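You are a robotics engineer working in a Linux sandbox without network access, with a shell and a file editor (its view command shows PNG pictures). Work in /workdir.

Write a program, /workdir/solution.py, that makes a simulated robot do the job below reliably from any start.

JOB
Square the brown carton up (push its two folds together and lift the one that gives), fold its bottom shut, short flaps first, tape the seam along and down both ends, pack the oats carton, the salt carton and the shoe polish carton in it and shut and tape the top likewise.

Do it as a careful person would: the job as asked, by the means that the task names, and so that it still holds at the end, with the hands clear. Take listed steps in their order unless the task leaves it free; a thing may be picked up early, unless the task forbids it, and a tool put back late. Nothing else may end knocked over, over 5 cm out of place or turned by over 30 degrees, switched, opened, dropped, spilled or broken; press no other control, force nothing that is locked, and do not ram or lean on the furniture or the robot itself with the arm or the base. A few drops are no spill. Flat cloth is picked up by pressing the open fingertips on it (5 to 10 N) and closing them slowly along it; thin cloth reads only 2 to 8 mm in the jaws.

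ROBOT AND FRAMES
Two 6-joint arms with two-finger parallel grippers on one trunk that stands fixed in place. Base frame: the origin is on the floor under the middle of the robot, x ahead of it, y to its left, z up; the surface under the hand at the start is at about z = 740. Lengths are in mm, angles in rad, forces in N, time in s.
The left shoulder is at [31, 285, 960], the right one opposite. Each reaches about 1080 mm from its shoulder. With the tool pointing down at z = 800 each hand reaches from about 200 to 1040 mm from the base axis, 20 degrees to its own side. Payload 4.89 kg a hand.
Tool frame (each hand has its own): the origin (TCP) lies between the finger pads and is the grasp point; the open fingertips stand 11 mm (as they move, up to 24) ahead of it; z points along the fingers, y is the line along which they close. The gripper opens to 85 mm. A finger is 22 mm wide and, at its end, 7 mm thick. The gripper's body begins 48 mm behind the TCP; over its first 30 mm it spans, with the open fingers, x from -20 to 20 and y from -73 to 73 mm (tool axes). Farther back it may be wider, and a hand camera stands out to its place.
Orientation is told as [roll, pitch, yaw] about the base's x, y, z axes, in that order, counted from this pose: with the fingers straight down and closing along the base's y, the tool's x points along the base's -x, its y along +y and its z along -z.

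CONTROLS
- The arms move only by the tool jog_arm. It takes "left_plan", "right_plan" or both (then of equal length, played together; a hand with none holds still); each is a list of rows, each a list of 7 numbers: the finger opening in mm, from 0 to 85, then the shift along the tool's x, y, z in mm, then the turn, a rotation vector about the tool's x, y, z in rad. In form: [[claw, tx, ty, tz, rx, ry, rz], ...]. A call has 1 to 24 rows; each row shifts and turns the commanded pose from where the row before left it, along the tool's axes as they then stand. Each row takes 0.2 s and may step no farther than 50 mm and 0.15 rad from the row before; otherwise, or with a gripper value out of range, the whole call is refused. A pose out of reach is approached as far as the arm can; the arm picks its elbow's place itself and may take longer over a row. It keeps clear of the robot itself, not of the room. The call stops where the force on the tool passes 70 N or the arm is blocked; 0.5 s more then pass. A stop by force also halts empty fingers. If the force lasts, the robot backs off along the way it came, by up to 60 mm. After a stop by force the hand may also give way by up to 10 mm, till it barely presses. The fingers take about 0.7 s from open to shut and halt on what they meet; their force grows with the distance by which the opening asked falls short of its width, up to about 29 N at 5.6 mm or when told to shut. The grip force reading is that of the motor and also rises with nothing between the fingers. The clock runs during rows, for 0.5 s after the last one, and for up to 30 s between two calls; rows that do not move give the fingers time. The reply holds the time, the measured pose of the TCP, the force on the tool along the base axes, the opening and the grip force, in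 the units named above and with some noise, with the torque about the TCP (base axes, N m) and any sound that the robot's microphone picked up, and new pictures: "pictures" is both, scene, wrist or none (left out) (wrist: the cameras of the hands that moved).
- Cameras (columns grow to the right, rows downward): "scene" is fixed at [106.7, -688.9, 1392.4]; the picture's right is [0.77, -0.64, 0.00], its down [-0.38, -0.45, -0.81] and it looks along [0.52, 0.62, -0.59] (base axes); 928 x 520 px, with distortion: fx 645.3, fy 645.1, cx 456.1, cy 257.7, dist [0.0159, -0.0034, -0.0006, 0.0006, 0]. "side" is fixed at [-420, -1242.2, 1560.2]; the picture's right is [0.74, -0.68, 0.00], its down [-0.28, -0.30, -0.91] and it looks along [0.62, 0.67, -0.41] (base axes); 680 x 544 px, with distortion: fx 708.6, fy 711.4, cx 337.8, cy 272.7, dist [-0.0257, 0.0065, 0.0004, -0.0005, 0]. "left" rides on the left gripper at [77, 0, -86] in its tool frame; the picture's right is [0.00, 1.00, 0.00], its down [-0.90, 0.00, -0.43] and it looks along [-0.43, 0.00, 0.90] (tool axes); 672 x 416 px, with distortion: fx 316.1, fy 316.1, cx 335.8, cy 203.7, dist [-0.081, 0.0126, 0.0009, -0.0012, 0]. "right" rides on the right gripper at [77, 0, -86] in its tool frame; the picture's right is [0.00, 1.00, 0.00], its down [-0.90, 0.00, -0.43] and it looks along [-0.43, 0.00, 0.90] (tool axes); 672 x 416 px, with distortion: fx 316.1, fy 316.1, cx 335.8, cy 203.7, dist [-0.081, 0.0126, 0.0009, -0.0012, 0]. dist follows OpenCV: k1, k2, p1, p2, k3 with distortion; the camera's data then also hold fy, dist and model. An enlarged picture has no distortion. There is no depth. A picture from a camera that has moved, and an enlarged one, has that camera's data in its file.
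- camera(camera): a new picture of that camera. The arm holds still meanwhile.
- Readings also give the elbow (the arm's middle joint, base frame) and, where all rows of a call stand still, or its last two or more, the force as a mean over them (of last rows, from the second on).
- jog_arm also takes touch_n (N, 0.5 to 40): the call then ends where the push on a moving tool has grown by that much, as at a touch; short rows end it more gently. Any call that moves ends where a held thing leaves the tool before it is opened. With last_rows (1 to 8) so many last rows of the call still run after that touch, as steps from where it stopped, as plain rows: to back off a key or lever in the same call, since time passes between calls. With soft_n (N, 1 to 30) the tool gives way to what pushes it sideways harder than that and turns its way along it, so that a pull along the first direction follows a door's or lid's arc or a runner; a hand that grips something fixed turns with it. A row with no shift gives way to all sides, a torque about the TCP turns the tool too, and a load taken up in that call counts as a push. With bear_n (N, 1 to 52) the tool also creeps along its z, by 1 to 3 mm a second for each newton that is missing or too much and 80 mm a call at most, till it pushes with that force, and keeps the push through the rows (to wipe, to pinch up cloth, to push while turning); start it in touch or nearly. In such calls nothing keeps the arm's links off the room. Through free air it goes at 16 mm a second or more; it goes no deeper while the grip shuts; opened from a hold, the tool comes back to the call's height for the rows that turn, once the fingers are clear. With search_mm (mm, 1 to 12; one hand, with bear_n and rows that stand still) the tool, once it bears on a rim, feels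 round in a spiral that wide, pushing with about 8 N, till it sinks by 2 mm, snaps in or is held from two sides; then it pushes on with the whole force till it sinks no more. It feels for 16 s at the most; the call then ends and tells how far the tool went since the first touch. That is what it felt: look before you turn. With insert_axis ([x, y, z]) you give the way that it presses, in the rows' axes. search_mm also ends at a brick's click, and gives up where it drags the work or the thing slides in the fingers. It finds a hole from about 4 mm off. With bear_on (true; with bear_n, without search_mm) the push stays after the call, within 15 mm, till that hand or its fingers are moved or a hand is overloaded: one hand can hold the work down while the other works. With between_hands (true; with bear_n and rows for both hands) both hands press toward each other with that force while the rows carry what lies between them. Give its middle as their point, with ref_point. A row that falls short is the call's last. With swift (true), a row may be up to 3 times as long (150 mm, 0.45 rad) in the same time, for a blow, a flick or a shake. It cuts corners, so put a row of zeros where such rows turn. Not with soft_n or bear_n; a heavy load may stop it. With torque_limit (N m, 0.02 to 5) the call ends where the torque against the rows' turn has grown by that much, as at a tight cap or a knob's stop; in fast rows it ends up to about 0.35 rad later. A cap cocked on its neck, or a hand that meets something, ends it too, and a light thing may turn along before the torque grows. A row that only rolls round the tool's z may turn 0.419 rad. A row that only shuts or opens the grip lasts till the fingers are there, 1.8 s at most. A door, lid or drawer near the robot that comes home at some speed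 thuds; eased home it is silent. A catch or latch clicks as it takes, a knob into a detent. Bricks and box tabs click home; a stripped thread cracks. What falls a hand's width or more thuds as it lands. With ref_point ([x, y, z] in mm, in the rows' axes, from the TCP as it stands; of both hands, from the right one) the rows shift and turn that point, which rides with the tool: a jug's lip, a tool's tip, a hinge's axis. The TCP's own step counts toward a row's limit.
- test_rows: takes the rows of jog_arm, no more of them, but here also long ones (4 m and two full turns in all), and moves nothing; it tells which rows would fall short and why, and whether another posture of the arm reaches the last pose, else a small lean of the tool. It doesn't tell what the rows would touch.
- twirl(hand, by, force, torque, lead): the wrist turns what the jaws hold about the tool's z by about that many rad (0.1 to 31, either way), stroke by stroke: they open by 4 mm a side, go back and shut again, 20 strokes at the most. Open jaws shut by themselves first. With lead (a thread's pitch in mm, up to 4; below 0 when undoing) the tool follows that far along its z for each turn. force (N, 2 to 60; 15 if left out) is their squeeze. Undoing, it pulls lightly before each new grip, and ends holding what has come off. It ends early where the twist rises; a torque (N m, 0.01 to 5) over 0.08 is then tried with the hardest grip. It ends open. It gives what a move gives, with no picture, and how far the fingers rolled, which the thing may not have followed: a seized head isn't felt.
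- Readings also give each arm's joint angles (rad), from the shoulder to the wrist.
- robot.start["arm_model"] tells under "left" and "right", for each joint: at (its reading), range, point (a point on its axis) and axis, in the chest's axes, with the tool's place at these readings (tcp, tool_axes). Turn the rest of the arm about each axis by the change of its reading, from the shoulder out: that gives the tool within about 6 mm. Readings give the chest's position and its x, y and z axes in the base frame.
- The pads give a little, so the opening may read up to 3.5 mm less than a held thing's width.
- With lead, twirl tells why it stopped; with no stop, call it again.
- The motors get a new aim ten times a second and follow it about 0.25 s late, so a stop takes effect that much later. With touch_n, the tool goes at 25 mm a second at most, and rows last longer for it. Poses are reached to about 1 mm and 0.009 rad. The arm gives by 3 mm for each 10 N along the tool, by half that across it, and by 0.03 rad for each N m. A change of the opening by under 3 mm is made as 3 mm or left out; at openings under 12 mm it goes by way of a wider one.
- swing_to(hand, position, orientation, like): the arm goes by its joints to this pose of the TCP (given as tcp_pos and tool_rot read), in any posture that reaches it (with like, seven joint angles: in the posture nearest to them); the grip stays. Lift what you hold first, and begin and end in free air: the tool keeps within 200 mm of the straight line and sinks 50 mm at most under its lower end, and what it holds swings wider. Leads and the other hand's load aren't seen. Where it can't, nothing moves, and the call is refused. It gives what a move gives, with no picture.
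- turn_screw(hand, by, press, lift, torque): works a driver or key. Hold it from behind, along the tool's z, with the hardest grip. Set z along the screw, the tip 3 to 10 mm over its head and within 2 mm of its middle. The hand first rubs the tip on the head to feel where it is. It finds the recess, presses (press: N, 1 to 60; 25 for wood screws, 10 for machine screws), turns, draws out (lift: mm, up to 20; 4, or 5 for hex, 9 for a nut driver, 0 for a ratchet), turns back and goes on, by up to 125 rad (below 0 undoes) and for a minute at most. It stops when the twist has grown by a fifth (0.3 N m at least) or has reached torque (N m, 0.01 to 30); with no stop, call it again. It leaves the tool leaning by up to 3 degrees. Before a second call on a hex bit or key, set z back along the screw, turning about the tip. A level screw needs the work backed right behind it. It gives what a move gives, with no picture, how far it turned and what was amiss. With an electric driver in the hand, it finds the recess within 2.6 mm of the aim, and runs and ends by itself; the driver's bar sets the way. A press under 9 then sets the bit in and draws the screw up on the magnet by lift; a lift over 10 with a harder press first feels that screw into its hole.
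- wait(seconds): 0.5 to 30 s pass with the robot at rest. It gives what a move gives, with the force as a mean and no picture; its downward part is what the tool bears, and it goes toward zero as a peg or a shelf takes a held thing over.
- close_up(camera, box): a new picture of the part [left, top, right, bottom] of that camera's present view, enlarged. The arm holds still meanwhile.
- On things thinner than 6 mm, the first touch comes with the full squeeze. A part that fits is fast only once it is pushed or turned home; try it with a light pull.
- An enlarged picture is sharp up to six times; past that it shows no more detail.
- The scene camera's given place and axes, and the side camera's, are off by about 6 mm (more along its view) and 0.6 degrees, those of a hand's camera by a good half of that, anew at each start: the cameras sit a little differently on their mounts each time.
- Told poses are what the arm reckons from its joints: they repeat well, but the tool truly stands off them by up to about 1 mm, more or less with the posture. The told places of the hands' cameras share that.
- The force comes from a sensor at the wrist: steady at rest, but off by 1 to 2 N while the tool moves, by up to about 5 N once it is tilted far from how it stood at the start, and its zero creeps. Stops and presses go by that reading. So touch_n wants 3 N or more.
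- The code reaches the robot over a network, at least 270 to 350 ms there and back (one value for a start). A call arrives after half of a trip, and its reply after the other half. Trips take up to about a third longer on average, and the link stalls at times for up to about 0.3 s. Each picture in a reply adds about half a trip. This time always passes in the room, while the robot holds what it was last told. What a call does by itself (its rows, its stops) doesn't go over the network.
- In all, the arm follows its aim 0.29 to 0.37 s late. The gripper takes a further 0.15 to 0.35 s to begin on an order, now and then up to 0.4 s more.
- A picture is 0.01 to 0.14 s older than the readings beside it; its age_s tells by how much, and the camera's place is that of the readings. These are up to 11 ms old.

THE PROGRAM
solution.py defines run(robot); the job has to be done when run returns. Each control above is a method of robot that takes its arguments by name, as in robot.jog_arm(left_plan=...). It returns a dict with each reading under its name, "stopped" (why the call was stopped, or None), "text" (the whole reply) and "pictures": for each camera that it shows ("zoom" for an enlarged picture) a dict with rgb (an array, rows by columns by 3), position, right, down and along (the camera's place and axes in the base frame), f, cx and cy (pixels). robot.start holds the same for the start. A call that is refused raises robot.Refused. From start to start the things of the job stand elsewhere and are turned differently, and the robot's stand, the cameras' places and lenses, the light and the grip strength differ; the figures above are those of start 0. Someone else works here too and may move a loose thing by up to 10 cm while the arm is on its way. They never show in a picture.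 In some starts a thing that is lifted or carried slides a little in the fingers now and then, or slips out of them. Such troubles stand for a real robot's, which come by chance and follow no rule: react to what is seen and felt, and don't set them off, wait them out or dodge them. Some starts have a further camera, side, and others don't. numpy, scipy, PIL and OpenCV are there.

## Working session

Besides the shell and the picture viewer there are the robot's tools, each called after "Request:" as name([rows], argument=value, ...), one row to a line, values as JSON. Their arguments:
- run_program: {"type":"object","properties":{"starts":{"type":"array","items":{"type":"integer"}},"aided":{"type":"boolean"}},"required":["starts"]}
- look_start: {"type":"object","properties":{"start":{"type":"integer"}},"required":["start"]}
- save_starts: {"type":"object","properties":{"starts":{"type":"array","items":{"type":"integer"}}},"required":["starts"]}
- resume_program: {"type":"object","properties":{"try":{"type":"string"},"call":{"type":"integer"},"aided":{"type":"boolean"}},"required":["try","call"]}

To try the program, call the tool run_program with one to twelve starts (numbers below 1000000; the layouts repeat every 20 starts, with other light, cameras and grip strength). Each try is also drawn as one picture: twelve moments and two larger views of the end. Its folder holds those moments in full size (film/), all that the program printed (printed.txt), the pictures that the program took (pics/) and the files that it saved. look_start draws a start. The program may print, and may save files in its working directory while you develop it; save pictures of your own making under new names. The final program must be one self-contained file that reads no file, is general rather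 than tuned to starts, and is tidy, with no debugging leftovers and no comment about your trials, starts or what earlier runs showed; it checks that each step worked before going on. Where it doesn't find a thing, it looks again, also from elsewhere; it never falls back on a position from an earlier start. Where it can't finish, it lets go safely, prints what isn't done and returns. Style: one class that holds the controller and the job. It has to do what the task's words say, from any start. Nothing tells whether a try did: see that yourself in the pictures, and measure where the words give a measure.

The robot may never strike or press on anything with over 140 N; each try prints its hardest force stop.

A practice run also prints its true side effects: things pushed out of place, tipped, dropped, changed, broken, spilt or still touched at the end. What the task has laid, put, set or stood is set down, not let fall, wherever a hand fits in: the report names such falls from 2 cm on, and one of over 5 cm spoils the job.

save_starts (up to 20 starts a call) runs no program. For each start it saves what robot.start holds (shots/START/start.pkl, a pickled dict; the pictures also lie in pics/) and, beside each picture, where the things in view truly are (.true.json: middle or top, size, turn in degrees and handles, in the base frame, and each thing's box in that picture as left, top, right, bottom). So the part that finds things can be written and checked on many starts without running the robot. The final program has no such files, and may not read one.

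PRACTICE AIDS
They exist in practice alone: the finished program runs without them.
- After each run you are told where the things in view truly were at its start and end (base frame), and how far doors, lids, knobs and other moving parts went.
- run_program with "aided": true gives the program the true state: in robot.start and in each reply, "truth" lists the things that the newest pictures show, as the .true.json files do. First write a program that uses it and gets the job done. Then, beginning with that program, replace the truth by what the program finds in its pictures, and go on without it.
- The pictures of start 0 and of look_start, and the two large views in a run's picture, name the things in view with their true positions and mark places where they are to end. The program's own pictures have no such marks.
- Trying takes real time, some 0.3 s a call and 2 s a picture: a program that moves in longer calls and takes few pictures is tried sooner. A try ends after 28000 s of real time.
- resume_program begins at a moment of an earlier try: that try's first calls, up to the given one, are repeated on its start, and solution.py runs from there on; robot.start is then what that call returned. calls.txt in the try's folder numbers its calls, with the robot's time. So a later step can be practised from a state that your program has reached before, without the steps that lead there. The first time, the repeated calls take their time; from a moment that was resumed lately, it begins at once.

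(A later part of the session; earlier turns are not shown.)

```bash
cd /workdir && cat src/c_see.py
```

```text
    # ------------------------------------------------------------------ seeing

    def view(self, hand):
        return self.read_picture(hand, self.robot.camera(camera=hand)["pictures"][hand])

    def read_picture(self, hand, picture):
        """A hand camera's picture with its geometry and the kind of each pixel."""
        view = {
            "hand": hand,
            "place": np.array(picture["position"], float),
            "axes": np.array([picture[key] for key in ("right", "down", "along")], float),
            "focal": np.array([picture["f"], picture.get("fy", picture["f"])]),
            "centre": np.array([picture["cx"], picture["cy"]]),
            "lens": picture.get("dist", (0.0,) * 5),
        }
        colour = np.log(cv2.GaussianBlur(np.float32(picture["rgb"]), (0, 0), 0.7) + 4.0)
        light = colour[..., 1]
        tone = np.dstack([colour[..., 0] - light, colour[..., 2] - light, light])
        greenish = tone[(tone[..., 0] < -0.15) & (tone[..., 1] < 0.02) & (light > 3.8)]
        if len(greenish) > 0.04 * light.size or hand not in self.green:
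            self.green[hand] = np.median(greenish, axis=0)
        red, blue, light = np.moveaxis(tone - self.green[hand], 2, 0)
        kinds = np.full(light.shape, OTHER, np.uint8)
        kinds[light > 0.15] = WHITE
        kinds[light < -0.55] = DARK
        green = np.uint8((red < 0.13) & (red + blue < 0.14) & (blue > -0.17) & (light > -0.9))
        kinds[cv2.morphologyEx(green, cv2.MORPH_OPEN, np.ones((5, 5), np.uint8)) > 0] = TABLE
        kinds[(red > 0.24) & (blue < -0.08) & (light > -1.2)] = CARD
        kinds[(red > 0.36) & (blue > 0.12)] = PINK
        kinds[(red > 0.4) & (blue < -0.48)] = AMBER
        kinds[(red > 0.72) & (blue > -0.25) & (blue < 0.25 * red)] = RED
        position, axes = self.pose(hand)
        inner = self.reading[hand + "_finger_gap"] / 2
        tip = tip_reach(2 * inner)
        for side in (1, -1):
            finger = [[x * half, side * y, z] for x in (1, -1) for half, y, z in (
                (14, inner - 3, tip + 3), (14, inner + 11, tip + 3), (22, inner + 26, tip - 40),
                (22, inner - 12, tip - 45), (22, 78, -55), (22, 0, -62))]
            hull = cv2.convexHull(np.int32(self.project(view, position + finger @ axes.T)))
            cv2.fillConvexPoly(kinds, hull, HIDDEN)
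        return dict(view, kinds=kinds, red=red, blue=blue, light=light)

    def project(self, view, points):
        """Pixels of points in the base frame."""
        mount = self.mount[view["hand"]]
        axes = Rotation.from_rotvec(np.radians(mount[3:])).as_matrix() @ view["axes"]
        local = (points - view["place"]) @ axes.T + mount[:3]
        x, y = np.moveaxis(np.clip(local[..., :2] / np.maximum(local[..., 2:], 1.0), -4, 4), -1, 0)
        k1, k2, p1, p2, _ = view["lens"]
        square = np.minimum(x * x + y * y, 2.5)
        gain = 1 + k1 * square + k2 * square ** 2
        bent = np.stack([x * gain + 2 * p1 * x * y + p2 * (square + 2 * x * x),
                         y * gain + 2 * p2 * x * y + p1 * (square + 2 * y * y)], axis=-1)
        return bent * view["focal"] + view["centre"]

    def sample(self, view, points, layer="kinds"):
        column, row = np.moveaxis(np.rint(self.project(view, points)).astype(int), -1, 0)
        rows, columns = view["kinds"].shape
        seen = (column >= 0) & (column < columns) & (row >= 0) & (row < rows)
        return np.where(seen, view[layer][np.clip(row, 0, rows - 1), np.clip(column, 0, columns - 1)], HIDDEN)

    def grid(self, height):
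        cells = np.moveaxis(np.indices(MAP_CELLS), 0, -1) * CELL + MAP_CORNER
        return np.dstack([cells, np.full(MAP_CELLS, self.table + height)])

    def top_views(self, views, height):
        """What each view shows on the map's cells at a height over the table."""
        grid = self.grid(height)
        return np.array([self.sample(view, grid) for view in views])

    @staticmethod
    def share(tops, kinds):
        return np.isin(tops, kinds).sum(axis=0) / np.maximum((tops != HIDDEN).sum(axis=0), 1)

    @staticmethod
    def edge_points(faces):
        parts = np.linspace(0.08, 0.92, 8)[:, None]
        return (faces[:, :, None] + parts * (np.roll(faces, -1, axis=1) - faces)[:, :, None]).reshape(-1, 3)

    def match_outline(self, view, faces, sides, reach):
        """Pair the points on a model's outline with the nearest edges across it in a view."""
        points = self.edge_points(faces)
        pixels = self.project(view, points)
        along = np.repeat(np.diff(pixels.reshape(-1, 8, 2)[:, ::7], axis=1)[:, 0], 8, axis=0)
        length = np.linalg.norm(along, axis=1)
        normals = along[:, ::-1] * [1, -1] / np.maximum(length, 1e-6)[:, None]
        shape = np.zeros(view["kinds"].shape, np.float32)
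        for polygon in pixels.reshape(len(faces), -1, 2):
            corners = np.int32(np.round(cv2.convexHull(np.float32(polygon)) * 8))
            cv2.fillConvexPoly(shape, corners, 1.0, shift=3)

        def across(image, offsets):
            at = np.float32(pixels[:, None] + offsets[:, None] * normals[:, None])
            return cv2.remap(image, at[..., 0], at[..., 1], cv2.INTER_LINEAR)

        cover = across(shape, np.array([-2.5, 2.5]))
        normals *= np.sign(cover[:, 0] - cover[:, 1])[:, None]
        outline = (abs(cover[:, 0] - cover[:, 1]) > 0.9) & (length > 4)
        outline &= across(np.float32(view["kinds"] != HIDDEN), np.array([-4.0, 4.0])).min(axis=1) > 0.9
        offsets = np.arange(-reach - 3, reach + 3.1, 0.5)
        profile = across(sides, offsets)
        steps = cv2.filter2D(profile, -1, np.float32([[1] * 6 + [0] + [-1] * 6]) / 12)[:, 6:-6]
        best = np.argmax(steps - 0.15 * abs(offsets[6:-6]) / reach, axis=1)
        found = np.flatnonzero(outline & (steps[np.arange(len(best)), best] > 0.62))
        edges = pixels[found] + offsets[6:-6][best[found], None] * normals[found]
        return found, normals[found], edges, int(outline.sum())

    def fit(self, views, model, guess, spread, inside, outside, reaches=(12, 8, 5, 3)):
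        """Fit a model's outline to the views; gives its values and the share of it that was met."""
        sides = [np.float32(np.isin(view["kinds"], inside)) - np.isin(view["kinds"], outside) for view in views]
        values = guess = np.array(guess, float)

        def misses(values):
            points = self.edge_points(model(values))
            return [((self.project(view, points[found]) - edges) * normals).sum(axis=1)
                    for view, (found, normals, edges, _) in zip(views, matches)]

        def cost(values):
            softened = np.concatenate(misses(values)) / scale
            return np.r_[np.sign(softened) * np.sqrt(np.log1p(softened ** 2)), 0.7 * (values - guess) / spread]

        for reach in reaches:
            faces, scale = model(values), max(1.0, reach / 4)
            matches = [self.match_outline(view, faces, image, reach) for view, image in zip(views, sides)]
            values = values + least_squares(lambda change: cost(values + change), np.zeros(len(guess)),
                                            x_scale=spread, max_nfev=12).x
        met = sum((abs(miss) < 2.0).sum() for miss in misses(values))
        return values, met / max(sum(match[3] for match in matches), 30)

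    @staticmethod
    def best_matches(layers, yaws, count):
        """Places (x, y, yaw) where patterns of points lie best on maps; layers are (map, points, weight)."""
        scores = []
        for yaw in yaws:
            score = 0.0
            for image, points, weight in layers:
                cells = np.rint(points @ turn(Z, yaw).T / CELL).astype(int)
                half = abs(cells).max()
                kernel = np.zeros((2 * half + 1,) * 2, np.float32)
                np.add.at(kernel, (cells[:, 0] + half, cells[:, 1] + half), weight / len(points))
                score = score + cv2.filter2D(np.float32(image), -1, kernel, borderType=cv2.BORDER_CONSTANT)
            scores.append(score)
        scores, places = np.array(scores), []
        for _ in range(count):
            index, row, column = np.unravel_index(np.argmax(scores), scores.shape)
            places.append(np.r_[MAP_CORNER + CELL * np.array([row, column]), yaws[index]])
            scores[:, max(row - 12, 0):row + 13, max(column - 12, 0):column + 13] = -np.inf
        return places

    @staticmethod
    def border(half_x, half_y):
        points = patch(half_x, half_y)
        return points[(abs(points[:, :2]) > [half_x - 1, half_y - 1]).any(axis=1)]

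    def guess_flat(self, views):
        card = self.share(self.top_views(views, 7.0), (CARD,))
        layers = [(card, patch(200, 131), 1.0), (card, self.border(214, 145), -0.5)]
        return self.best_matches(layers, np.arange(-180.0, 0.0, 4.0), 1)[0]

    def find_flat(self, views, calibrate=False):
        """Middle and yaw of the flat carton; it can also serve to true up the cameras' mounts."""
        def model(values):
            if calibrate:
                self.mount = {"left": values[3:9], "right": values[9:]}
            return placed(flat_faces(), values[0], values[1], self.table, values[2])

        spread = [15.0, 15.0, 5.0] + calibrate * 2 * [2.5, 2.5, 3.0, 0.3, 0.3, 0.3]
        guess = np.r_[self.guess_flat(views), self.mount["left"], self.mount["right"]][:len(spread)]
        values, met = self.fit(views, model, guess, spread, (CARD,), (TABLE, OTHER, WHITE, PINK))
        model(values)
        return values[:3] if met > 0.6 else None

    def fit_good(self, views, good, reaches):
        """Fit a good's outline, starting from (x, y, yaw, length, width, height)."""
        faces = box_faces(-good[3:] / 2, good[3:] / 2)
        place, met = self.fit(
            views, lambda place: placed(faces, place[0], place[1], self.table + good[5] / 2, place[2]),
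            good[:3], [10.0, 10.0, 10.0], (OTHER, CARD, PINK, WHITE, DARK, AMBER, RED), (TABLE,), reaches)
        return np.r_[place, good[3:]], met

    def find_good(self, views, name, near=None):
        """The place and size of a good that lies on the table, anywhere or near a place."""
        size, colours = GOODS[name]
        half = np.array(size) / 2
        face, ring = patch(*half[:2] - 4), self.border(*half[:2] + 10)
        tops = self.top_views(views, size[2])
        table = np.minimum(2 * self.share(tops, (TABLE,)), 1.0)
        colour = self.share(tops, colours)
        if near is not None:
            colour -= 3.0 * (np.linalg.norm(self.grid(0.0)[..., :2] - near[:2], axis=2) > 200)
        layers = [(colour, face, 0.4), (table, face, -1.0), (table, ring, 1.0)]
        best, best_score = None, 1.2 if near is None else 1.05
        for guess in self.best_matches(layers, np.arange(0.0, 180.0, 10.0), 3):
            good, met = self.fit_good(views, np.r_[guess, size], (8, 5, 3))
            top, around = (placed(points, good[0], good[1], self.table + level, good[2])
                           for points, level in ((face, size[2]), (ring, half[2])))
            coloured = self.share(np.concatenate([self.sample(view, top) for view in views]), colours)
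            apart = np.any([self.sample(view, around) == TABLE for view in views], axis=0).mean()
            score = met + 0.5 * apart + min(coloured, 0.4)
            if coloured > 0.25 and score > best_score:
                best, best_score = good, score
        return best

    def gun_at(self, points, place, rest):
        """Points of the gun where they are when it rests at a place."""
        axes, height, _ = GUN_RESTS[rest]
        return placed(points @ axes.T, place[0], place[1], self.table + height, place[2])

    def gun_likeness(self, views, place, rest):
        """Draw the gun's red and amber parts; gives the share of each that the views bear out, and their size."""
        agreed, drawn = np.zeros((2, 2))
        parts = [(self.gun_at(points, place, rest), kind) for points, kind in gun_parts()]
        axle = turn(Z, place[2]) @ GUN_RESTS[rest][0][:, 2]
        for view in views:
            picture = np.full_like(view["kinds"], HIDDEN)
            towards = view["place"] - self.gun_at(np.zeros(3), place, rest)
            for points, kind in parts[::1 if towards @ axle > 0 else -1]:
                cv2.fillConvexPoly(picture, cv2.convexHull(np.int32(self.project(view, points))), kind)
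            for index, kinds in enumerate(((RED, PINK), (AMBER, CARD))):
                seen = view["kinds"][(picture == kinds[0]) & (view["kinds"] != HIDDEN)]
                agreed[index] += np.sum(seen == kinds[0]) + 0.5 * np.sum(seen == kinds[1])
                drawn[index] += len(seen)
        return agreed / np.maximum(drawn, 200.0), drawn

    def find_gun(self, views):
        """Middle and yaw of the tape gun that lies the right way up."""
        hub, handle = (self.top_views(views, GUN_LYING + height) for height in (22.0, 8.0))
        sides = np.concatenate([patch(45, 1, (-120, side)) for side in (22, -22)])
        layers = [(self.share(handle, (RED, PINK)), patch(58, 7, GUN_HANDLE), 1.0),
                  (self.share(handle, (TABLE,)), sides, 0.5),
                  (self.share(hub, (RED,)), patch(23, 23, GUN_ROLL), 1.0),
                  (self.share(hub, (AMBER,)), disc(GUN_ROLL, 45.0, (0.0,)), 1.0)]
        guess = self.best_matches(layers, np.arange(-180.0, 180.0, 4.0), 1)[0]
        faces = gun_faces()
        place, met = self.fit(views, lambda place: self.gun_at(faces, place, UPRIGHT), guess, [10.0, 10.0, 5.0], *GUN_KINDS)
        return place if met > 0.5 else None

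    def guess_gun(self, views, rolls, rest):
        """The three likeliest places of the gun in one rest, given spots where its roll may be."""
        marks = [(np.outer(np.linspace(-165.0, -65.0, 6), X), (RED,)),
                 (disc(GUN_ROLL, 45.0, (-15.0,))[:10], (AMBER, RED)),
                 (GUN_ROLLER + np.outer(np.linspace(-15.0, 15.0, 3), Z), (AMBER,))]
        places = [np.r_[-self.gun_at(GUN_ROLL, (0.0, 0.0, yaw), rest)[:2], yaw] for yaw in range(0, 360, 6)]
        scores = np.array([
            sum(np.isin(self.sample(view, rolls[:, None] + self.gun_at(points, place, rest)), kinds).mean(axis=1)
                for view in views for points, kinds in marks) for place in places])
        for _ in range(3):
            index, roll = np.unravel_index(np.argmax(scores), scores.shape)
            yield places[index] + rolls[roll]
            scores[np.arange(index - 2, index + 3) % len(places)] = 0.0

    def find_fallen_gun(self, views):
        """Middle and yaw of the tape gun however it rests on the table, and the way that it rests."""
        amber = cv2.blur(np.float32(self.share(self.top_views(views, 45.0), (AMBER,))), (35, 35))
        rolls = self.grid(0.0)[::2, ::2][amber[::2, ::2] >= 0.4 * amber.max()] * [1, 1, 0]
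        faces, found = gun_faces(53.0, (-22.0, -8.0, 8.0, 22.0)), []
        for rest in range(len(GUN_RESTS)):
            for guess in self.guess_gun(views, rolls[::len(rolls) // 900 + 1], rest):
                place, _ = self.fit(views, lambda place: self.gun_at(faces, place, rest), guess,
                                    [10.0, 10.0, 6.0], (RED, PINK, AMBER), (TABLE, CARD, DARK))
                shares, sizes = self.gun_likeness(views, place, rest)
                found.append(((shares - 0.5) @ sizes, min(shares), rest, *place))
        _, share, rest, *place = max(found)
        return (np.array(place), rest) if share > 0.4 else None

    def find_carton(self, views, guess, flaps, flap_spread):
        """The squared carton near a guess of it, with its shear and its upper flaps' angles."""
        def model(values):
            x, y, yaw, shear = values[:4]
            faces = carton_faces(values[4:], 90.0 if guess["stance"] == "upright" else 0.0)
            faces = faces @ np.array([[1, 0, 0], [cos(shear), sin(shear), 0], [0, 0, 1]])
            if guess["stance"] == "lying":
                return placed(faces @ turn(X, 90).T, x, y, self.table + HALF_WIDTH * sin(shear), yaw)
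            return placed(faces, x, y, guess["middle"][2], yaw)

        spread = [20.0, 20.0, 6.0, 10.0 if guess["stance"] == "lying" else 2.0, *flap_spread]
        best, best_met = None, 0.0
        for offset in [np.zeros(3)] + [70.0 * heading(yaw) for yaw in range(0, 360, 60)]:
            start = [*(guess["middle"] + offset)[:2], guess["yaw"], guess["shear"], *flaps]
            values, met = self.fit(views, model, start, spread, (CARD, AMBER),
                                   (TABLE, OTHER, WHITE, PINK, DARK), (30, 18, 10, 6, 3))
            if met > best_met:
                best, best_met = values, met
            if met > 0.75:
                break
        if best_met < 0.55:
            return None
        middle = np.r_[best[:2], guess["middle"][2]]
        return dict(guess, middle=middle, yaw=best[2], shear=best[3], flaps=best[4:])

    def look(self, **poses):
        self.travel(**{hand: self.within_reach(hand, pose) for hand, pose in poses.items()})
        return [self.view(hand) for hand in poses]

    def search(self, what, find, target, hands=HANDS, out=330.0, over=400.0):
        """Look at a place from one side after another until the thing is found."""
        views = []
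        for side, farther in ((135.0, 1.0), (90.0, 1.0), (170.0, 1.25)):
            places = {"left": heading(side), "right": heading(-side)}
            views = views[-2:] + self.look(**{
                hand: looking(target + out * places[hand] + farther * over * Z, target) for hand in hands})
            found = find(views)
            if found is not None:
                return found
        raise Trouble(f"the {what} was not found")

    def see_carton(self, flaps=(0.0,) * 4, flap_spread=(6.0,) * 4, hands=HANDS):
        self.carton = self.search("carton", lambda views: self.find_carton(views, self.carton, flaps, flap_spread),
                                  self.carton["middle"] + 10.0 * Z, hands)

    def survey(self):
        """Find the carton, the goods, the gun and the free part of the table."""
        def over(x, y, to_y):
            return looking(np.array([x, y, self.table + 540.0]), np.array([x, to_y, self.table]))

        views = self.look(left=over(620.0, 60.0, -130.0), right=over(620.0, -400.0, -250.0))
        x, y, _ = self.guess_flat(views)
        views += self.look(left=over(620.0, y + 520.0, y + 360.0), right=over(620.0, y - 560.0, y - 400.0))
        for angle in (135.0, 165.0, 100.0):
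            middle = np.array([x, y, self.table])
            views += self.look(**{hand: looking(middle + 330.0 * heading(side * angle) + 460.0 * Z, middle)
                                  for hand, side in zip(HANDS, (1, -1))})
            self.flat = self.find_flat(views, calibrate=True)
            self.goods = {name: self.find_good(views, name) for name in GOODS}
            self.gun = self.find_gun(views)
            if all(found is not None for found in (self.flat, self.gun, *self.goods.values())):
                return self.map_table(views)
        raise Trouble("the carton, the tape gun or one of the goods was not found")

    def cells(self, points):
        cells = np.rint((points[..., :2] - MAP_CORNER) / CELL).astype(int)
        return tuple(np.moveaxis(np.clip(cells, 0, np.array(MAP_CELLS) - 1), -1, 0))

    def footprint(self, points, place, margin):
        mask = np.zeros(MAP_CELLS, np.uint8)
        mask[self.cells(placed(points, place[0], place[1], 0.0, place[2]))] = 1
        return distance_to(mask > 0) <= margin

    def low_things(self, margin):
        """The cells that lie within a margin of the gun or of a good."""
        gun = np.concatenate([patch(65, 12, GUN_HANDLE), patch(55, 55, GUN_ROLL), patch(30, 22, (105, -22))])
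        things = [(gun, self.gun)] + [(patch(*good[3:5] / 2 - 4), good) for good in self.goods.values()]
        return np.any([self.footprint(points, place, margin) for points, place in things], axis=0)

    def map_table(self, views):
        """Note the table's near edge, and for each cell the distance to a tall thing and to any thing."""
        free = self.share(self.top_views(views, 0.0), (TABLE,)) > 0.3
        free |= self.footprint(patch(207, 137), self.flat, 9.0)
        free = cv2.morphologyEx(np.uint8(free), cv2.MORPH_OPEN, np.ones((3, 3), np.uint8)) > 0
        column = self.cells(self.flat)[1]
        first = int(np.median(np.argmax(free[:, max(column - 110, 0):column + 110], axis=0)))
        self.near_edge = MAP_CORNER[0] + CELL * first
        free[:first + 4] = True
        tall = cv2.morphologyEx(np.uint8(~free & ~self.low_things(40.0)), cv2.MORPH_OPEN, np.ones((7, 7), np.uint8))
        self.headroom = distance_to(tall > 0)
        self.room = np.minimum(self.headroom, distance_to(self.low_things(7.0)))

    def watch_goods(self):
        """Look again at the goods, which may have been moved."""
        middle = np.r_[np.mean([good[:2] for good in self.goods.values()], axis=0), self.table]
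        views = self.look(left=looking(middle + 110.0 * heading(135.0) + 430.0 * Z, middle))
        for name, near in self.goods.items():
            found = self.find_good(views, name, near)
            self.goods[name] = near if found is None else found
        self.room = np.minimum(self.headroom, distance_to(self.low_things(7.0)))

    def crowding(self, room, points, place, wanted):
        """By how much points about a place (x, y, yaw) lack the wanted room, summed over them."""
        spots = placed(points, place[0], place[1], 0.0, place[2])
        return np.maximum(wanted - room[self.cells(spots)], 0.0).sum()

    def from_carton(self, spots):
        """The shortest level ways from the standing carton to spots of the table."""
        axes = turn(Z, self.carton["yaw"])
        local = (spots - self.carton["middle"]) @ axes
        half = np.array([HALF_LENGTH, HALF_WIDTH, np.inf])
        return (local - np.clip(local, -half, half)) @ axes.T

    def room_at(self, spots):
        """How far spots of the table are from the carton, from other tall things and from the table's edges."""
        return np.min([self.headroom[self.cells(spots)], np.linalg.norm(self.from_carton(spots), axis=-1),
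                       spots[..., 0] - self.near_edge], axis=0)

    def is_cramped(self, pose):
        """Whether the carton is in the way of a hand that points down."""
        outline = np.concatenate([patch(20, 70), patch(75, 25, (20, 0))])
        return np.linalg.norm(self.from_carton(pose[0] + outline @ pose[1].T), axis=1).min() < 8.0

    def draw_aside(self, hand, top, others=()):
        """Press on the top of a thing that the fingers cannot get at, and draw it by a shift to a freer spot."""
        def room(shift):
            spot = top + shift
            return min([self.room_at(spot), *(np.linalg.norm(spot[:2] - other) - 40.0 for other in others)])

        shift = max((80.0 * heading(yaw) for yaw in range(0, 360, 20)), key=room)
        axes = leaning(unit(self.from_carton(top) + 0.01 * shift), 25.0)
        self.travel(**{hand: tip_at(top + 20.0 * Z, axes, 0.0, x=11)})
        if not self.move(**{hand: shifted(self.aim[hand], -35.0 * Z)}, step=1.5, touch=4.0):
            return np.zeros(2)
        pressing = shifted(self.aim[hand], -1.5 * Z)
        self.move(**{hand: [pressing, shifted(pressing, shift)]}, step=8.0, loaded=True)
        self.move(**{hand: shifted(self.aim[hand], 30.0 * Z)})
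        return shift[:2]
```

```bash
cd /workdir && cat src/d_square.py src/e_flaps.py
```

```text
    # ------------------------------------------------------------------ squaring

    def see_flat(self):
        self.flat = self.search("flat carton", self.find_flat, np.r_[self.flat[:2], self.table])

    def squaring_place(self):
        """The nearest place for the flat carton with room for the fingers at both folds and for the wrist to turn."""
        fingers = np.concatenate([patch(19, 48, (side * (HALF_FLAT + 23), 0)) for side in (1, -1)])
        outline = self.border(HALF_FLAT, 137)
        walls = self.border(HALF_FLAT + 30, 55)

        def cost(change):
            place = self.flat + change
            overhang = self.near_edge + 15 - placed(walls, place[0], place[1], 0.0, place[2])[:, 0].min()
            rubbing = max(self.crowding(self.room, outline, self.flat + part * change, 6.0) for part in (0.3, 0.6, 1))
            twist = self.twist("right", flank(np.r_[place[:2], self.table], place[2], 55.0, 200.0, 1))
            return (self.crowding(self.room, fingers, place, 9.0) + rubbing + 3.0 * max(overhang, 0.0)
                    + self.crowding(self.headroom, outline, place, 15.0) + 8.0 * max(wrap(twist, 90.0) - 166.0, 0.0)
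                    + 0.1 * np.hypot(*change[:2]) + 0.3 * abs(change[2]) + 8.0 * change.any())

        shifts = np.arange(-120.0, 121.0, 10.0)
        spins = np.array([0.0, 0.5, 1.0]) * (-90.0 - self.flat[2])
        return self.flat + min((np.array([x, y, spin]) for x in shifts for y in shifts for spin in spins), key=cost)

    def slide_flat(self, goal):
        """Press on the flat carton with both hands and slide it to a place."""
        def pressing(place, height):
            u = heading(place[2])
            return {hand: tip_at(np.r_[place[:2], self.table + height] + side * 150.0 * u, leaning(side * u), 60.0)
                    for hand, side in zip(HANDS, (-1, 1))}

        self.travel(**pressing(self.flat, 25.0))
        sunk = {hand: self.feel_down(hand, 25.0) for hand in HANDS}
        path = [pressing(place, 25.0) for place in np.linspace(self.flat, goal, 6)]
        self.move(**{hand: [shifted(poses[hand], -(sunk[hand] + 1.5) * Z) for poses in path] for hand in HANDS},
                  step=12.0, loaded=True)
        self.flat = goal

    def feel_down(self, hand, depth):
        """Lower a hand until it touches, and tell how far it sank."""
        start = self.aim[hand]
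        if not self.move(**{hand: shifted(start, -depth * Z)}, step=1.5, touch=4.0):
            raise Trouble("nothing was felt under the fingers")
        return start[0][2] - self.aim[hand][0][2]

    def lift_fold(self):
        """Push the two folds together, lift the right one and bend the tube past square."""
        u = heading(self.flat[2])
        middle = np.r_[self.flat[:2], self.table]
        sides = dict(zip(HANDS, (-u, u)))
        self.travel(**{hand: tip_at(middle + (HALF_FLAT + 9) * out + 70.0 * Z, leaning(out), 60.0, x=-11)
                       for hand, out in sides.items()})
        if self.move(**{hand: shifted(self.aim[hand], -60.0 * Z) for hand in HANDS}, step=5.0, touch=6.0):
            return False
        sunk = {hand: self.feel_down(hand, 18.0) for hand in HANDS}
        if abs(sunk["left"] - sunk["right"]) > 4.0:
            return False
        self.table += 10.0 - np.mean(list(sunk.values()))
        self.move(**{hand: shifted(self.aim[hand], 2.0 * Z) for hand in HANDS})
        if not self.move(**{hand: shifted(self.aim[hand], -16.0 * out) for hand, out in sides.items()},
                         step=1.5, touch=5.0):
            return False
        folds = {hand: self.aim[hand][0] + self.aim[hand][1] @ [-11.0, 0.0, tip_reach(60.0)] for hand in HANDS}
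        hinge = folds["right"] - SHORT_WALL * u + 1.5 * Z

        def stop(angle):
            lean = np.interp(angle, [55, 95], [0, 35])
            slide = np.interp(angle, [20, 70], [0, 110]) + min(8.0, 48.0 / angle)
            return tip_at(folds["left"] + slide * u + 22.0 * sin(lean) * Z, leaning(-u, lean), 60.0, x=-11)

        def lifter(angle):
            fold = hinge + SHORT_WALL * (cos(angle) * u + sin(angle) * Z)
            push = np.clip(48.0 / angle, 2.0, 8.0) * unit(fold - hinge + LONG_WALL * u)
            slide = np.interp(angle, [20, 70], [0, 110])
            lean = np.interp(angle, [0, 50, 95, 135], [0, 12, 44, 56])
            return tip_at(fold - push + slide * u, leaning(u, -lean), 60.0, x=-11,
                          back=np.interp(angle, [50, 95], [9, 14]))

        self.move(left=shifted(self.aim["left"], 8.0 * u), right=shifted(self.aim["right"], -8.0 * u),
                  step=2.0, loaded=True)
        angles = [3, 4, 5, 6, 8, 10, 13, 16, *range(20, 101, 4)]
        self.move(left=[stop(angle) for angle in angles], right=[lifter(angle) for angle in angles], loaded=True)
        away = shifted(stop(100), -20.0 * u + 15.0 * Z)
        self.move(left=[away, shifted(away, -150.0 * u + 220.0 * Z)], loaded=True)
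        self.move(right=[lifter(angle) for angle in range(104, 129, 4)], loaded=True)
        self.robot.wait(seconds=3.0)
        self.move(right=[lifter(angle) for angle in range(124, 55, -4)], loaded=True)
        self.move(right=shifted(self.aim["right"], 15.0 * u + 60.0 * Z))
        middle = hinge + (110.0 - LONG_WALL / 2 + 20.0) * u
        self.carton = {"stance": "lying", "middle": np.r_[middle[:2], self.table + HALF_WIDTH],
                       "yaw": self.flat[2], "shear": 76.0}
        return True

    def square(self):
        for _ in range(4):
            goal = self.squaring_place()
            if np.any(goal != self.flat):
                self.slide_flat(goal)
                self.see_flat()
            if self.lift_fold():
                self.see_carton()
                if self.carton["shear"] > 60.0:
                    return
            self.survey()
        raise Trouble("the carton did not open")

    # ------------------------------------------------------------------ turning the carton

    def work_place(self):
        """Where the carton is shut: in easy reach, wholly on the table and clear of other things."""
        turning = np.concatenate([patch(124, 140), patch(175, 55)])
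        standing = patch(165, 90)
        wrist = patch(15, 20, (290, -15))

        def cost(place):
            return (self.crowding(self.room, turning, (*place, -90.0), 10.0)
                    + self.crowding(self.room, standing, (*place, SEAM_YAW), 15.0)
                    + self.crowding(self.headroom, wrist, (*place, SEAM_YAW), 8.0)
                    + 0.5 * max(self.near_edge + 160.0 - place[0], 0.0)
                    + 5.0 * max(self.near_edge + 125.0 - place[0], 0.0)
                    + 2.0 * max(np.linalg.norm(place - self.shoulder["left"][:2]) - 850.0, 0.0)
                    + 0.3 * abs(place[0] - 600.0) + 0.1 * abs(place[1] + 180.0))

        return np.array(min(((x, y) for x in np.arange(480.0, 741.0, 10.0) for y in np.arange(-360.0, 1.0, 10.0)),
                            key=cost))

    def flanking(self, stations, **options):
        """Move both hands along the end walls; stations are (middle, yaw, roll, distance out)."""
        self.move(*([flank(*station, side) for station in stations] for side in (-1, 1)), **options)

    def handle(self, moves):
        """Take the carton between both hands once for each move: a new yaw, and a stance or None."""
        self.watch_goods()
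        place = self.work_place()
        heights = {"lying": HALF_WIDTH, "bottom up": HALF_HEIGHT + FLAP, "upright": SHUT}
        self.travel(*(flank(self.carton["middle"] + 70.0 * Z, self.carton["yaw"], 0.0, 160.0, side) for side in (-1, 1)))
        for yaw, stance in moves:
            middle, was = self.carton["middle"], self.carton["yaw"]
            roll, tumble = (55.0, 90.0) if stance else (0.0, 0.0)
            stance = stance or self.carton["stance"]
            self.flanking([(middle + 30.0 * Z, was, roll, 155.0), (middle, was, roll, 145.0)])
            free = self.force("right") - self.force("left")
            self.flanking([(middle, was, roll, 119.0)], step=3.0, loaded=True)
            if (self.force("right") - self.force("left") - free) @ heading(was) < 10.0:
                raise Trouble("the carton is not between the hands")
            before, after = heights[self.carton["stance"]], heights[stance]
            lifted = np.r_[place, middle[2] + 10.0]
            path = [(middle + 10.0 * Z + part * (lifted - middle - 10.0 * Z), was + part * (yaw - was), roll, 119.0)
                    for part in np.linspace(0, 1, 9)]
            path += [(np.r_[place, self.table + 10.0 + before * cos(angle) + after * sin(angle)],
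                      yaw, roll - angle, 119.0) for angle in np.arange(6.0, tumble + 1, 6.0)]
            self.flanking(path, step=20.0, loaded=True)
            middle = np.r_[place, self.table + after]
            self.flanking([(middle, yaw, roll - tumble, 119.0), (middle, yaw, roll - tumble, 135.0)],
                          step=3.0, loaded=True)
            self.flanking([(middle, yaw, roll - tumble, 145.0), (middle + 30.0 * Z, yaw, roll - tumble, 155.0)])
            self.carton = {"stance": stance, "middle": middle, "yaw": yaw, "shear": 90.0}
        self.see_carton()

    def stand_bottom_up(self):
        self.handle([(-90.0, "bottom up"), (SEAM_YAW, None)])

    def stand_upright(self):
        self.handle([(-90.0, None), (-90.0, "lying"), (-90.0, "upright"), (SEAM_YAW, None)])

    # ------------------------------------------------------------------ flaps

    def carton_axes(self):
        u = heading(self.carton["yaw"])
        return self.carton["middle"], u, np.cross(Z, u)

    def on_flap(self, out, hinge, angle, radius, aside=0.0):
        """A point on the outer face of the upper flap on one side, and the face's normal."""
        normal = sin(angle) * Z + cos(angle) * out
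        along = cos(angle) * Z - sin(angle) * out
        return (self.carton["middle"] + hinge[0] * out + hinge[1] * Z + radius * along + 2.0 * normal + aside, normal)

    def pushing_flap(self, out, hinge, angle, radius, lean, aside=0.0):
        """Shut fingers with the edge of their tips that leads against a flap's face."""
        point, normal = self.on_flap(out, hinge, angle, radius, aside)
        axes = leaning(out, lean)
        return tip_at(point + 11.0 * abs(axes[:, 0] @ normal) * normal, axes, 0.0)

    def crease_short_flaps(self):
        """Bend both short flaps over at once, so that their pushes cancel."""
        _, u, _ = self.carton_axes()
        sides = dict(zip(HANDS, (-u, u)))

        def bending(angle, out):
            point, _ = self.on_flap(out, SHORT_HINGE, angle, 62.0 if angle <= 90 else 40.0)
            return tip_at(point, leaning(out), 0.0, x=-11 if angle <= 90 else 11)

        self.travel(**{hand: shifted(bending(0, out), 28.0 * out) for hand, out in sides.items()})
        angles = [*range(0, 91, 6), 96, 101]
        self.move(**{hand: [bending(angle, out) for angle in angles] for hand, out in sides.items()},
                  step=8.0, loaded=True)
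        self.move(**{hand: [bending(angle, out) for angle in (90, 75, 60, 45, 35)] for hand, out in sides.items()},
                  step=12.0)
        self.see_carton((55.0, 55.0, 0.0, 0.0), (15.0, 15.0, 6.0, 6.0))

    def fold_long_flap(self, hand, out, start, aside):
        """Press a long flap down by its edge, which does not slide the light carton, and hold it."""
        def edge(angle):
            return tip_at(self.on_flap(out, LONG_HINGE, angle, FLAP, aside)[0], leaning(out, 25.0), 0.0)

        self.travel(**{hand: shifted(edge(start), 14.0 * Z)}, clear=self.carton["middle"][2] - self.table + 200.0)
        path = [edge(angle) for angle in np.arange(start, 66.0, 5.0)]
        path += [self.pushing_flap(out, LONG_HINGE, angle, 75.0, 25.0, aside) for angle in (70, 80, 90)]
        if self.move(**{hand: path}, step=6.0, touch=18.0, loaded=True):
            raise Trouble("a long flap is jammed")

    def release_long_flap(self, hand, out, aside):
        path = [self.pushing_flap(out, LONG_HINGE, angle, 75.0, 25.0, aside) for angle in (70, 50, 35)]
        self.move(**{hand: path + [shifted(path[-1], 70.0 * Z + 40.0 * out + 3.0 * aside)]}, step=25.0)

    def fold_flaps(self):
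        """Fold the short flaps in and the long ones over them; these then keep the short ones down."""
        self.crease_short_flaps()
        _, u, v = self.carton_axes()
        far_long, near_long = self.carton["flaps"][2:]

        def pusher(angle, radius):
            return self.pushing_flap(-u, SHORT_HINGE, angle, radius, 40.0)

        def holder(angle, radius):
            point, _ = self.on_flap(u, SHORT_HINGE, angle, radius, -45.0 * v)
            return tip_at(point - 42.5 * u, leaning(-v), 85.0)

        self.travel(left=shifted(pusher(45, 45.0), 25.0 * Z), right=shifted(holder(45, 62.0), 25.0 * Z))
        self.move(left=pusher(52, 45.0), right=holder(52, 62.0), step=10.0)
        jammed = self.move(left=[pusher(angle, 42.0) for angle in (70, 80, 93)], step=8.0, touch=18.0, loaded=True)
        if jammed or self.move(right=[holder(68, 66.0), holder(80, 75.0), holder(92, 79.5)],
                               step=8.0, touch=18.0, loaded=True):
            raise Trouble("a short flap is jammed")
        self.move(left=shifted(self.aim["left"], -40.0 * u + 80.0 * Z))
        self.fold_long_flap("left", v, far_long, -50.0 * u)
        self.move(right=shifted(self.aim["right"], 130.0 * Z - 60.0 * v))
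        self.release_long_flap("left", v, -50.0 * u)
        self.fold_long_flap("right", -v, near_long, 0.0 * u)
        self.release_long_flap("right", -v, 0.0 * u)
        self.see_carton((80.0, 80.0, 46.0, 46.0), (8.0, 8.0, 12.0, 12.0))
        if min(self.carton["flaps"][2:]) < 30.0:
            raise Trouble("a long flap stands open")
```

```bash
cd /workdir && cat src/f_gun.py src/g_tape.py
```

```text
    # ------------------------------------------------------------------ the tape gun

    def gun_pose(self, point, axes, at):
        """The right hand's pose that gives the held gun these axes, with one point of it at a place."""
        origin, held = self.gun_in_hand
        tool = axes @ held.T
        return at - tool @ (origin + held @ point), tool

    def gun_over(self, place, pitch, clear):
        """The held gun over a place (x, y, yaw), nose down by a pitch and so clear of the table."""
        axes = turn(Z, place[2]) @ turn(Y, pitch)
        return self.gun_pose(np.zeros(3), axes, np.r_[place[:2], self.table + clear - (GUN_HULL @ axes[2]).min()])

    def gun_is_firm(self):
        """Measure how the gun sits in the hand, and tell whether it has kept its place in the fingers."""
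        view, (position, tool) = self.view("right"), self.pose("right")

        def holding(slide, sink, droop, aside=0.0, skew=0.0):
            axes = GUN_HELD @ turn(Y, droop) @ turn(Z, skew)
            return GUN_HELD @ [slide, aside, sink] - axes @ GUN_GRIP, axes

        def model(values):
            origin, axes = holding(*values)
            return position + (origin + gun_faces() @ axes.T) @ tool.T

        for slide in (0.0, 30.0, -25.0, 60.0, 85.0):
            values, met = self.fit([view], model, [slide, 0.0, 0.0, 0.0, 0.0], [8.0, 5.0, 8.0, 1.0, 2.0],
                                   *GUN_KINDS, (30, 18, 10, 5, 3))
            if met > 0.6:
                break
        self.gun_in_hand = holding(*values[:3]) if met > 0.6 else holding(75.0, 0.0, 0.0)
        return met > 0.6 and np.all(abs(values[:3]) < [20.0, 9.0, 8.0])

    def see_gun(self):
        """Find the gun, and tell how it rests."""
        def find(views):
            place = self.find_gun(views)
            if place is not None and np.all(self.gun_likeness(views, place, UPRIGHT)[0] > [0.6, 0.35]):
                return place, UPRIGHT
            return self.find_fallen_gun(views) if len(views) > 1 else None

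        for _ in range(2):
            target = np.r_[self.gun[:2], self.table + GUN_LYING]
            self.gun, rest = self.search("tape gun", find, target, ("right",), out=200.0, over=340.0)
            if np.linalg.norm(self.gun[:2] - target[:2]) < 70.0:
                break
        return rest

    def grip_gun(self):
        """Come down on the gun where it was seen and shut the fingers on its handle."""
        if not self.move(right=self.gun_over(self.gun, 0.0, 0.0), step=4.0, touch=6.0):
            if 17.0 < self.grip("right", 0.0) < 42.0:
                self.held["right"] = "tape gun"
        return self.held["right"] is not None

    def take_gun(self):
        """Grip the gun by its handle, from behind, so that it does not droop."""
        for _ in range(4):
            if self.see_gun() != UPRIGHT:
                continue
            self.gun_home, self.gun_in_hand = self.gun, (-GUN_HELD @ GUN_GRIP, GUN_HELD)
            self.travel(right=(*self.gun_over(self.gun, 0.0, 70.0), 60.0))
            if self.grip_gun() and self.gun_is_firm():
                return
            self.let_go("right", 60.0)
        raise Trouble("the tape gun could not be taken")

    def turning_place(self):
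        """The freest spot of the table by the carton's far end."""
        middle, u, v = self.carton_axes()
        spots = self.grid(0.0).reshape(-1, 3)
        away = np.linalg.norm((spots - middle - 220.0 * u + 220.0 * v)[:, :2], axis=1)
        return spots[np.argmax(np.minimum(self.room_at(spots), 175.0) - 0.4 * away), :2]

    def gun_way(self):
        """Way points from the gun's place to the carton's far end, with the gun's nose kept low."""
        start = np.r_[self.turning_place(), wrap(self.gun_home[2], GUN_YAW)]
        end = np.r_[start[:2], wrap(self.carton["yaw"] - 90.0, GUN_YAW)]
        stations = ([(self.gun_home, 0.0), (self.gun_home, 8.0), (start, 8.0)]
                    + [(spot, 20.0) for spot in np.linspace(start, end, 15)]
                    + [(end, pitch) for pitch in (35.0, 50.0, 70.0, 90.0)])
        return [self.gun_over(spot, pitch, 18.0) for spot, pitch in stations]

    def put_gun_back(self):
        self.move(right=self.gun_way()[::-1], step=30.0)
        self.move(right=self.gun_over(self.gun_home, 0.0, -6.0), step=1.5, touch=4.0)
        self.let_go("right", 60.0)

    def draw_gun(self, rest):
        """Draw a fallen gun by its handle: an upright one to its place, any other to the free spot to right it."""
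        axes, height, yaw = GUN_RESTS[rest]
        grip = GUN_DRAWN * axes[:, 0] + (height - GUN_LYING) * Z
        back = 180.0 * (yaw > 180.0)
        tool = leaning(heading(back))
        self.gun_in_hand = -tool.T @ [grip[0], 0.0, max(grip[2], 0.0)], tool.T
        hover = *self.gun_over(self.gun, 0.0, 60.0), 72.0
        if self.is_cramped(hover):
            roll = placed(axes @ GUN_ROLL, self.gun[0], self.gun[1], self.table + height, self.gun[2])
            self.draw_aside("right", np.r_[roll[:2], 2.0 * roll[2] - self.table])
            return
        self.travel(right=hover)
        if not self.grip_gun():
            return
        towards = -turn(Z, yaw) @ axes[:, 2] * [1, 1, 0]
        start = np.r_[self.turning_place(), wrap(self.gun[2], GUN_YAW + back)]
        end = np.r_[start[:2], wrap(yaw, GUN_YAW + back)]
        way = [self.gun, *np.linspace(start, end, 15), self.gun_home if rest == UPRIGHT else end - 0.8 * height * towards]
        self.gun = way[-1]
        self.move(right=[self.gun_over(spot, 12.0, 2.0) for spot in way] + [self.gun_over(self.gun, 0.0, 2.0)],
                  step=25.0, loaded=True)
        if rest == FLIPPED:
            self.vault_gun()
        elif rest != UPRIGHT:
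            self.tip_gun(towards)

    def vault_gun(self):
        """Turn the gun over its nose; the table then swings it through between the fingers."""
        def vaulting(pitch, clear):
            place = self.gun - min(0.8 * pitch, GUN_NOSE * (1.0 + cos(pitch))) * heading(self.gun[2])
            return self.gun_over(place, pitch, clear)[0], self.gun_over(place, min(pitch, 110, 250 - pitch), clear)[1]

        self.let_go("right", 45.0, 0.0)
        tool = leaning(X, -35.0)
        self.gun_in_hand = -GUN_TAIL * tool[0], tool.T
        if self.grip_gun():
            self.move(right=[vaulting(pitch, 8.0) for pitch in range(10, 111, 20)]
                      + [vaulting(pitch, 1.0) for pitch in range(110, 181, 10)], step=25.0, loaded=True)

    def tip_gun(self, towards):
        """Tip the gun from its edge so far that it settles on its side."""
        position, tool = self.aim["right"]
        edge = np.r_[position[:2], self.table + 2.0] + GUN_LYING * towards
        tips = [turn(np.cross(Z, towards), angle) for angle in (20, 40, 55)]
        self.move(right=[(edge + tip @ (position - edge), tip @ tool) for tip in tips], step=20.0, loaded=True)

    def recover_gun(self):
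        """Find the gun that fell from the hand, and bring it back to its place."""
        for _ in range(14):
            position, tool = self.pose("right")
            self.gun = position + tool @ self.gun_in_hand[0]
            self.let_go("right", 60.0)
            rest = self.see_gun()
            off = self.gun - self.gun_home
            if rest == UPRIGHT and np.hypot(*off[:2]) < 30.0 and abs(wrap(off[2])) < 12.0:
                return
            with suppress(Slipped):
                self.draw_gun(rest)
        raise Trouble("the tape gun fell and could not be laid back")

    # ------------------------------------------------------------------ taping

    def roller_at(self, along, height, tilt):
        """The roller over the seam line, by the carton's top; the tilt leans the handle to the near end."""
        middle, u, v = self.carton_axes()
        nose = sin(tilt) * u - cos(tilt) * Z
        axes = np.column_stack([nose, np.cross(-v, nose), -v])
        return self.gun_pose(GUN_ROLLER, axes, middle + along * u + (SHUT + height) * Z)

    def press(self, hand, pose, direction, free, wanted, give, depth=0.0):
        """Press on the carton with the wanted force; gives the depth for pose(depth) that does it."""
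        for _ in range(10):
            self.move(**{hand: pose(depth)}, step=3.0, loaded=True)
            lack = wanted + (self.steady_force(hand) - free) @ direction
            if abs(lack) < 0.15 * wanted:
                return depth
            depth += give * lack
        raise Trouble("the carton is not where it was seen")

    def on_flaps(self, height):
        """The left hand's open fingers over both long flaps."""
        middle, u, _ = self.carton_axes()
        return tip_at(middle - 75.0 * u + (SHUT + height) * Z, leaning(-u, 25.0), 85.0, x=11)

    def hold_flaps(self):
        self.see_carton(self.carton["flaps"], (8.0,) * 4, ("left",))
        self.travel(left=self.on_flaps(70.0))
        free = self.steady_force("left")
        self.move(left=self.on_flaps(0.0), step=5.0, loaded=True)
        self.press("left", lambda depth: self.on_flaps(-depth), -Z, free, 18.0, 0.6, 10.0)

    def leave_flaps(self):
        above = shifted(self.aim["left"], 80.0 * Z)
        self.move(left=[above, shifted(above, 150.0 * Y + 40.0 * Z)], step=20.0)

    def lay_tape(self):
        """Tape up the far end, along the seam and down the near end, while the left hand holds the carton."""
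        middle, u, v = self.carton_axes()
        wall = HALF_LENGTH + 12.5

        def on_top(height):
            return tip_at(middle - 20.0 * u + 70.0 * v + (SHUT + height) * Z,
                          leaning(turn(Z, 30.0) @ v, 25.0), 0.0, x=11)

        def roll(*stations):
            self.move(right=[self.roller_at(*station) for station in stations], step=5.0, loaded=True)
            if self.reading["right_finger_gap"] > 26.0:
                raise Trouble("the roller has caught on the carton")

        self.move(right=self.roller_at(wall + 12.0, -52.0, -35.0), step=20.0)
        free = self.steady_force("right")
        far = wall - self.press("right", lambda depth: self.roller_at(wall - depth, -52.0, -35.0), -u, free, 6.5, 1.1)
        roll((far, -12, -35), (far + 10, -10, -35), (far + 10, 6, -30), (far + 2, 19, -20), (104, 19, -20))
        free = self.steady_force("right")
        top = 12.5 - self.press("right", lambda depth: self.roller_at(104.0, 12.5 - depth, -20.0), -Z, free, 9.0, 0.55)
        roll((40, top, -20))
        self.carton["flaps"] = (90.0,) * 4
        self.move(left=[self.on_flaps(30.0), shifted(on_top(40.0), -50.0 * u + 20.0 * v), on_top(12.0)], step=25.0)
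        self.press("left", lambda depth: on_top(-depth), -Z, self.steady_force("left"), 18.0, 0.3, 4.0)
        roll((-102, top, -20))
        roll((-106, top + 9, -20), (-130, top + 9, 10), (-142, top - 2, 45), (-144, -12, 65))
        free = self.steady_force("right")
        near = self.press("right", lambda depth: self.roller_at(depth - wall, -12.0, 65.0), u, free, 6.5, 0.8) - wall
        roll((near, -52, 65))
        self.heard = ""
        for tilt in (45, 38, 33, 28, 23):
            if "snap" not in self.heard:
                roll((near - 2, -52, tilt))

    def lift_gun_off(self):
        """Back the roller away from the carton, and bring it along the seam to the far end."""
        middle, u, _ = self.carton_axes()
        (position, tool), (origin, held) = self.aim["right"], self.gun_in_hand
        roller = position + tool @ (origin + held @ GUN_ROLLER) - middle - SHUT * Z
        out = 50.0 * np.sign(roller @ u) * (roller[2] < 0.0)
        self.move(right=shifted(self.aim["right"], out * u + 7.0 * Z), step=8.0)
        self.move(right=shifted(self.aim["right"], (38.0 - roller[2]) * Z), step=20.0)
        self.gun_is_firm()
        self.move(right=[self.roller_at(along, 45.0, -20.0) for along in (max(roller @ u, -100.0), 190.0)], step=30.0)

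    def tape_lies(self):
        """Whether tape shows on both sides of the seam's whole length, and down both ends."""
        middle, u, v = self.carton_axes()
        views = self.look(left=looking(middle - 330.0 * u + 260.0 * Z, middle - 100.0 * u),
                          right=looking(middle + 300.0 * u - 80.0 * v + 300.0 * Z, middle + 100.0 * u))
        seen = self.find_carton(views, self.carton, self.carton["flaps"], (3.0,) * 4)
        if seen is None:
            return False
        self.carton = seen
        middle, u, v = self.carton_axes()

        def taped(view, spots):
            def warmth(aside):
                return self.sample(view, spots + aside * v, "red") - self.sample(view, spots + aside * v, "blue")

            return (warmth(10.0) - warmth(50.0) > 0.15) & (warmth(-10.0) - warmth(-50.0) > 0.15)

        seam = middle + SHUT * Z + np.outer(np.linspace(-110.0, 110.0, 23), u)
        end = middle + np.outer(SHUT - np.linspace(15.0, 45.0, 5), Z)
        return (np.any([taped(view, seam) for view in views], axis=0).all()
                and all(taped(view, end + side * HALF_LENGTH * u).all() for view, side in zip(views, (-1, 1))))

    def tape(self):
        for _ in range(8):
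            self.hold_flaps()
            self.take_gun()
            try:
                self.move(right=self.gun_way() + [self.roller_at(HALF_LENGTH + 45.0, -52.0, -35.0)], step=30.0)
                if self.gun_is_firm():
                    with suppress(Trouble):
                        self.lay_tape()
                    self.lift_gun_off()
                self.put_gun_back()
                self.leave_flaps()
            except Slipped:
                self.leave_flaps()
                self.recover_gun()
            if self.tape_lies():
                return
        raise Trouble("the tape does not lie along the seam and down both ends")
```

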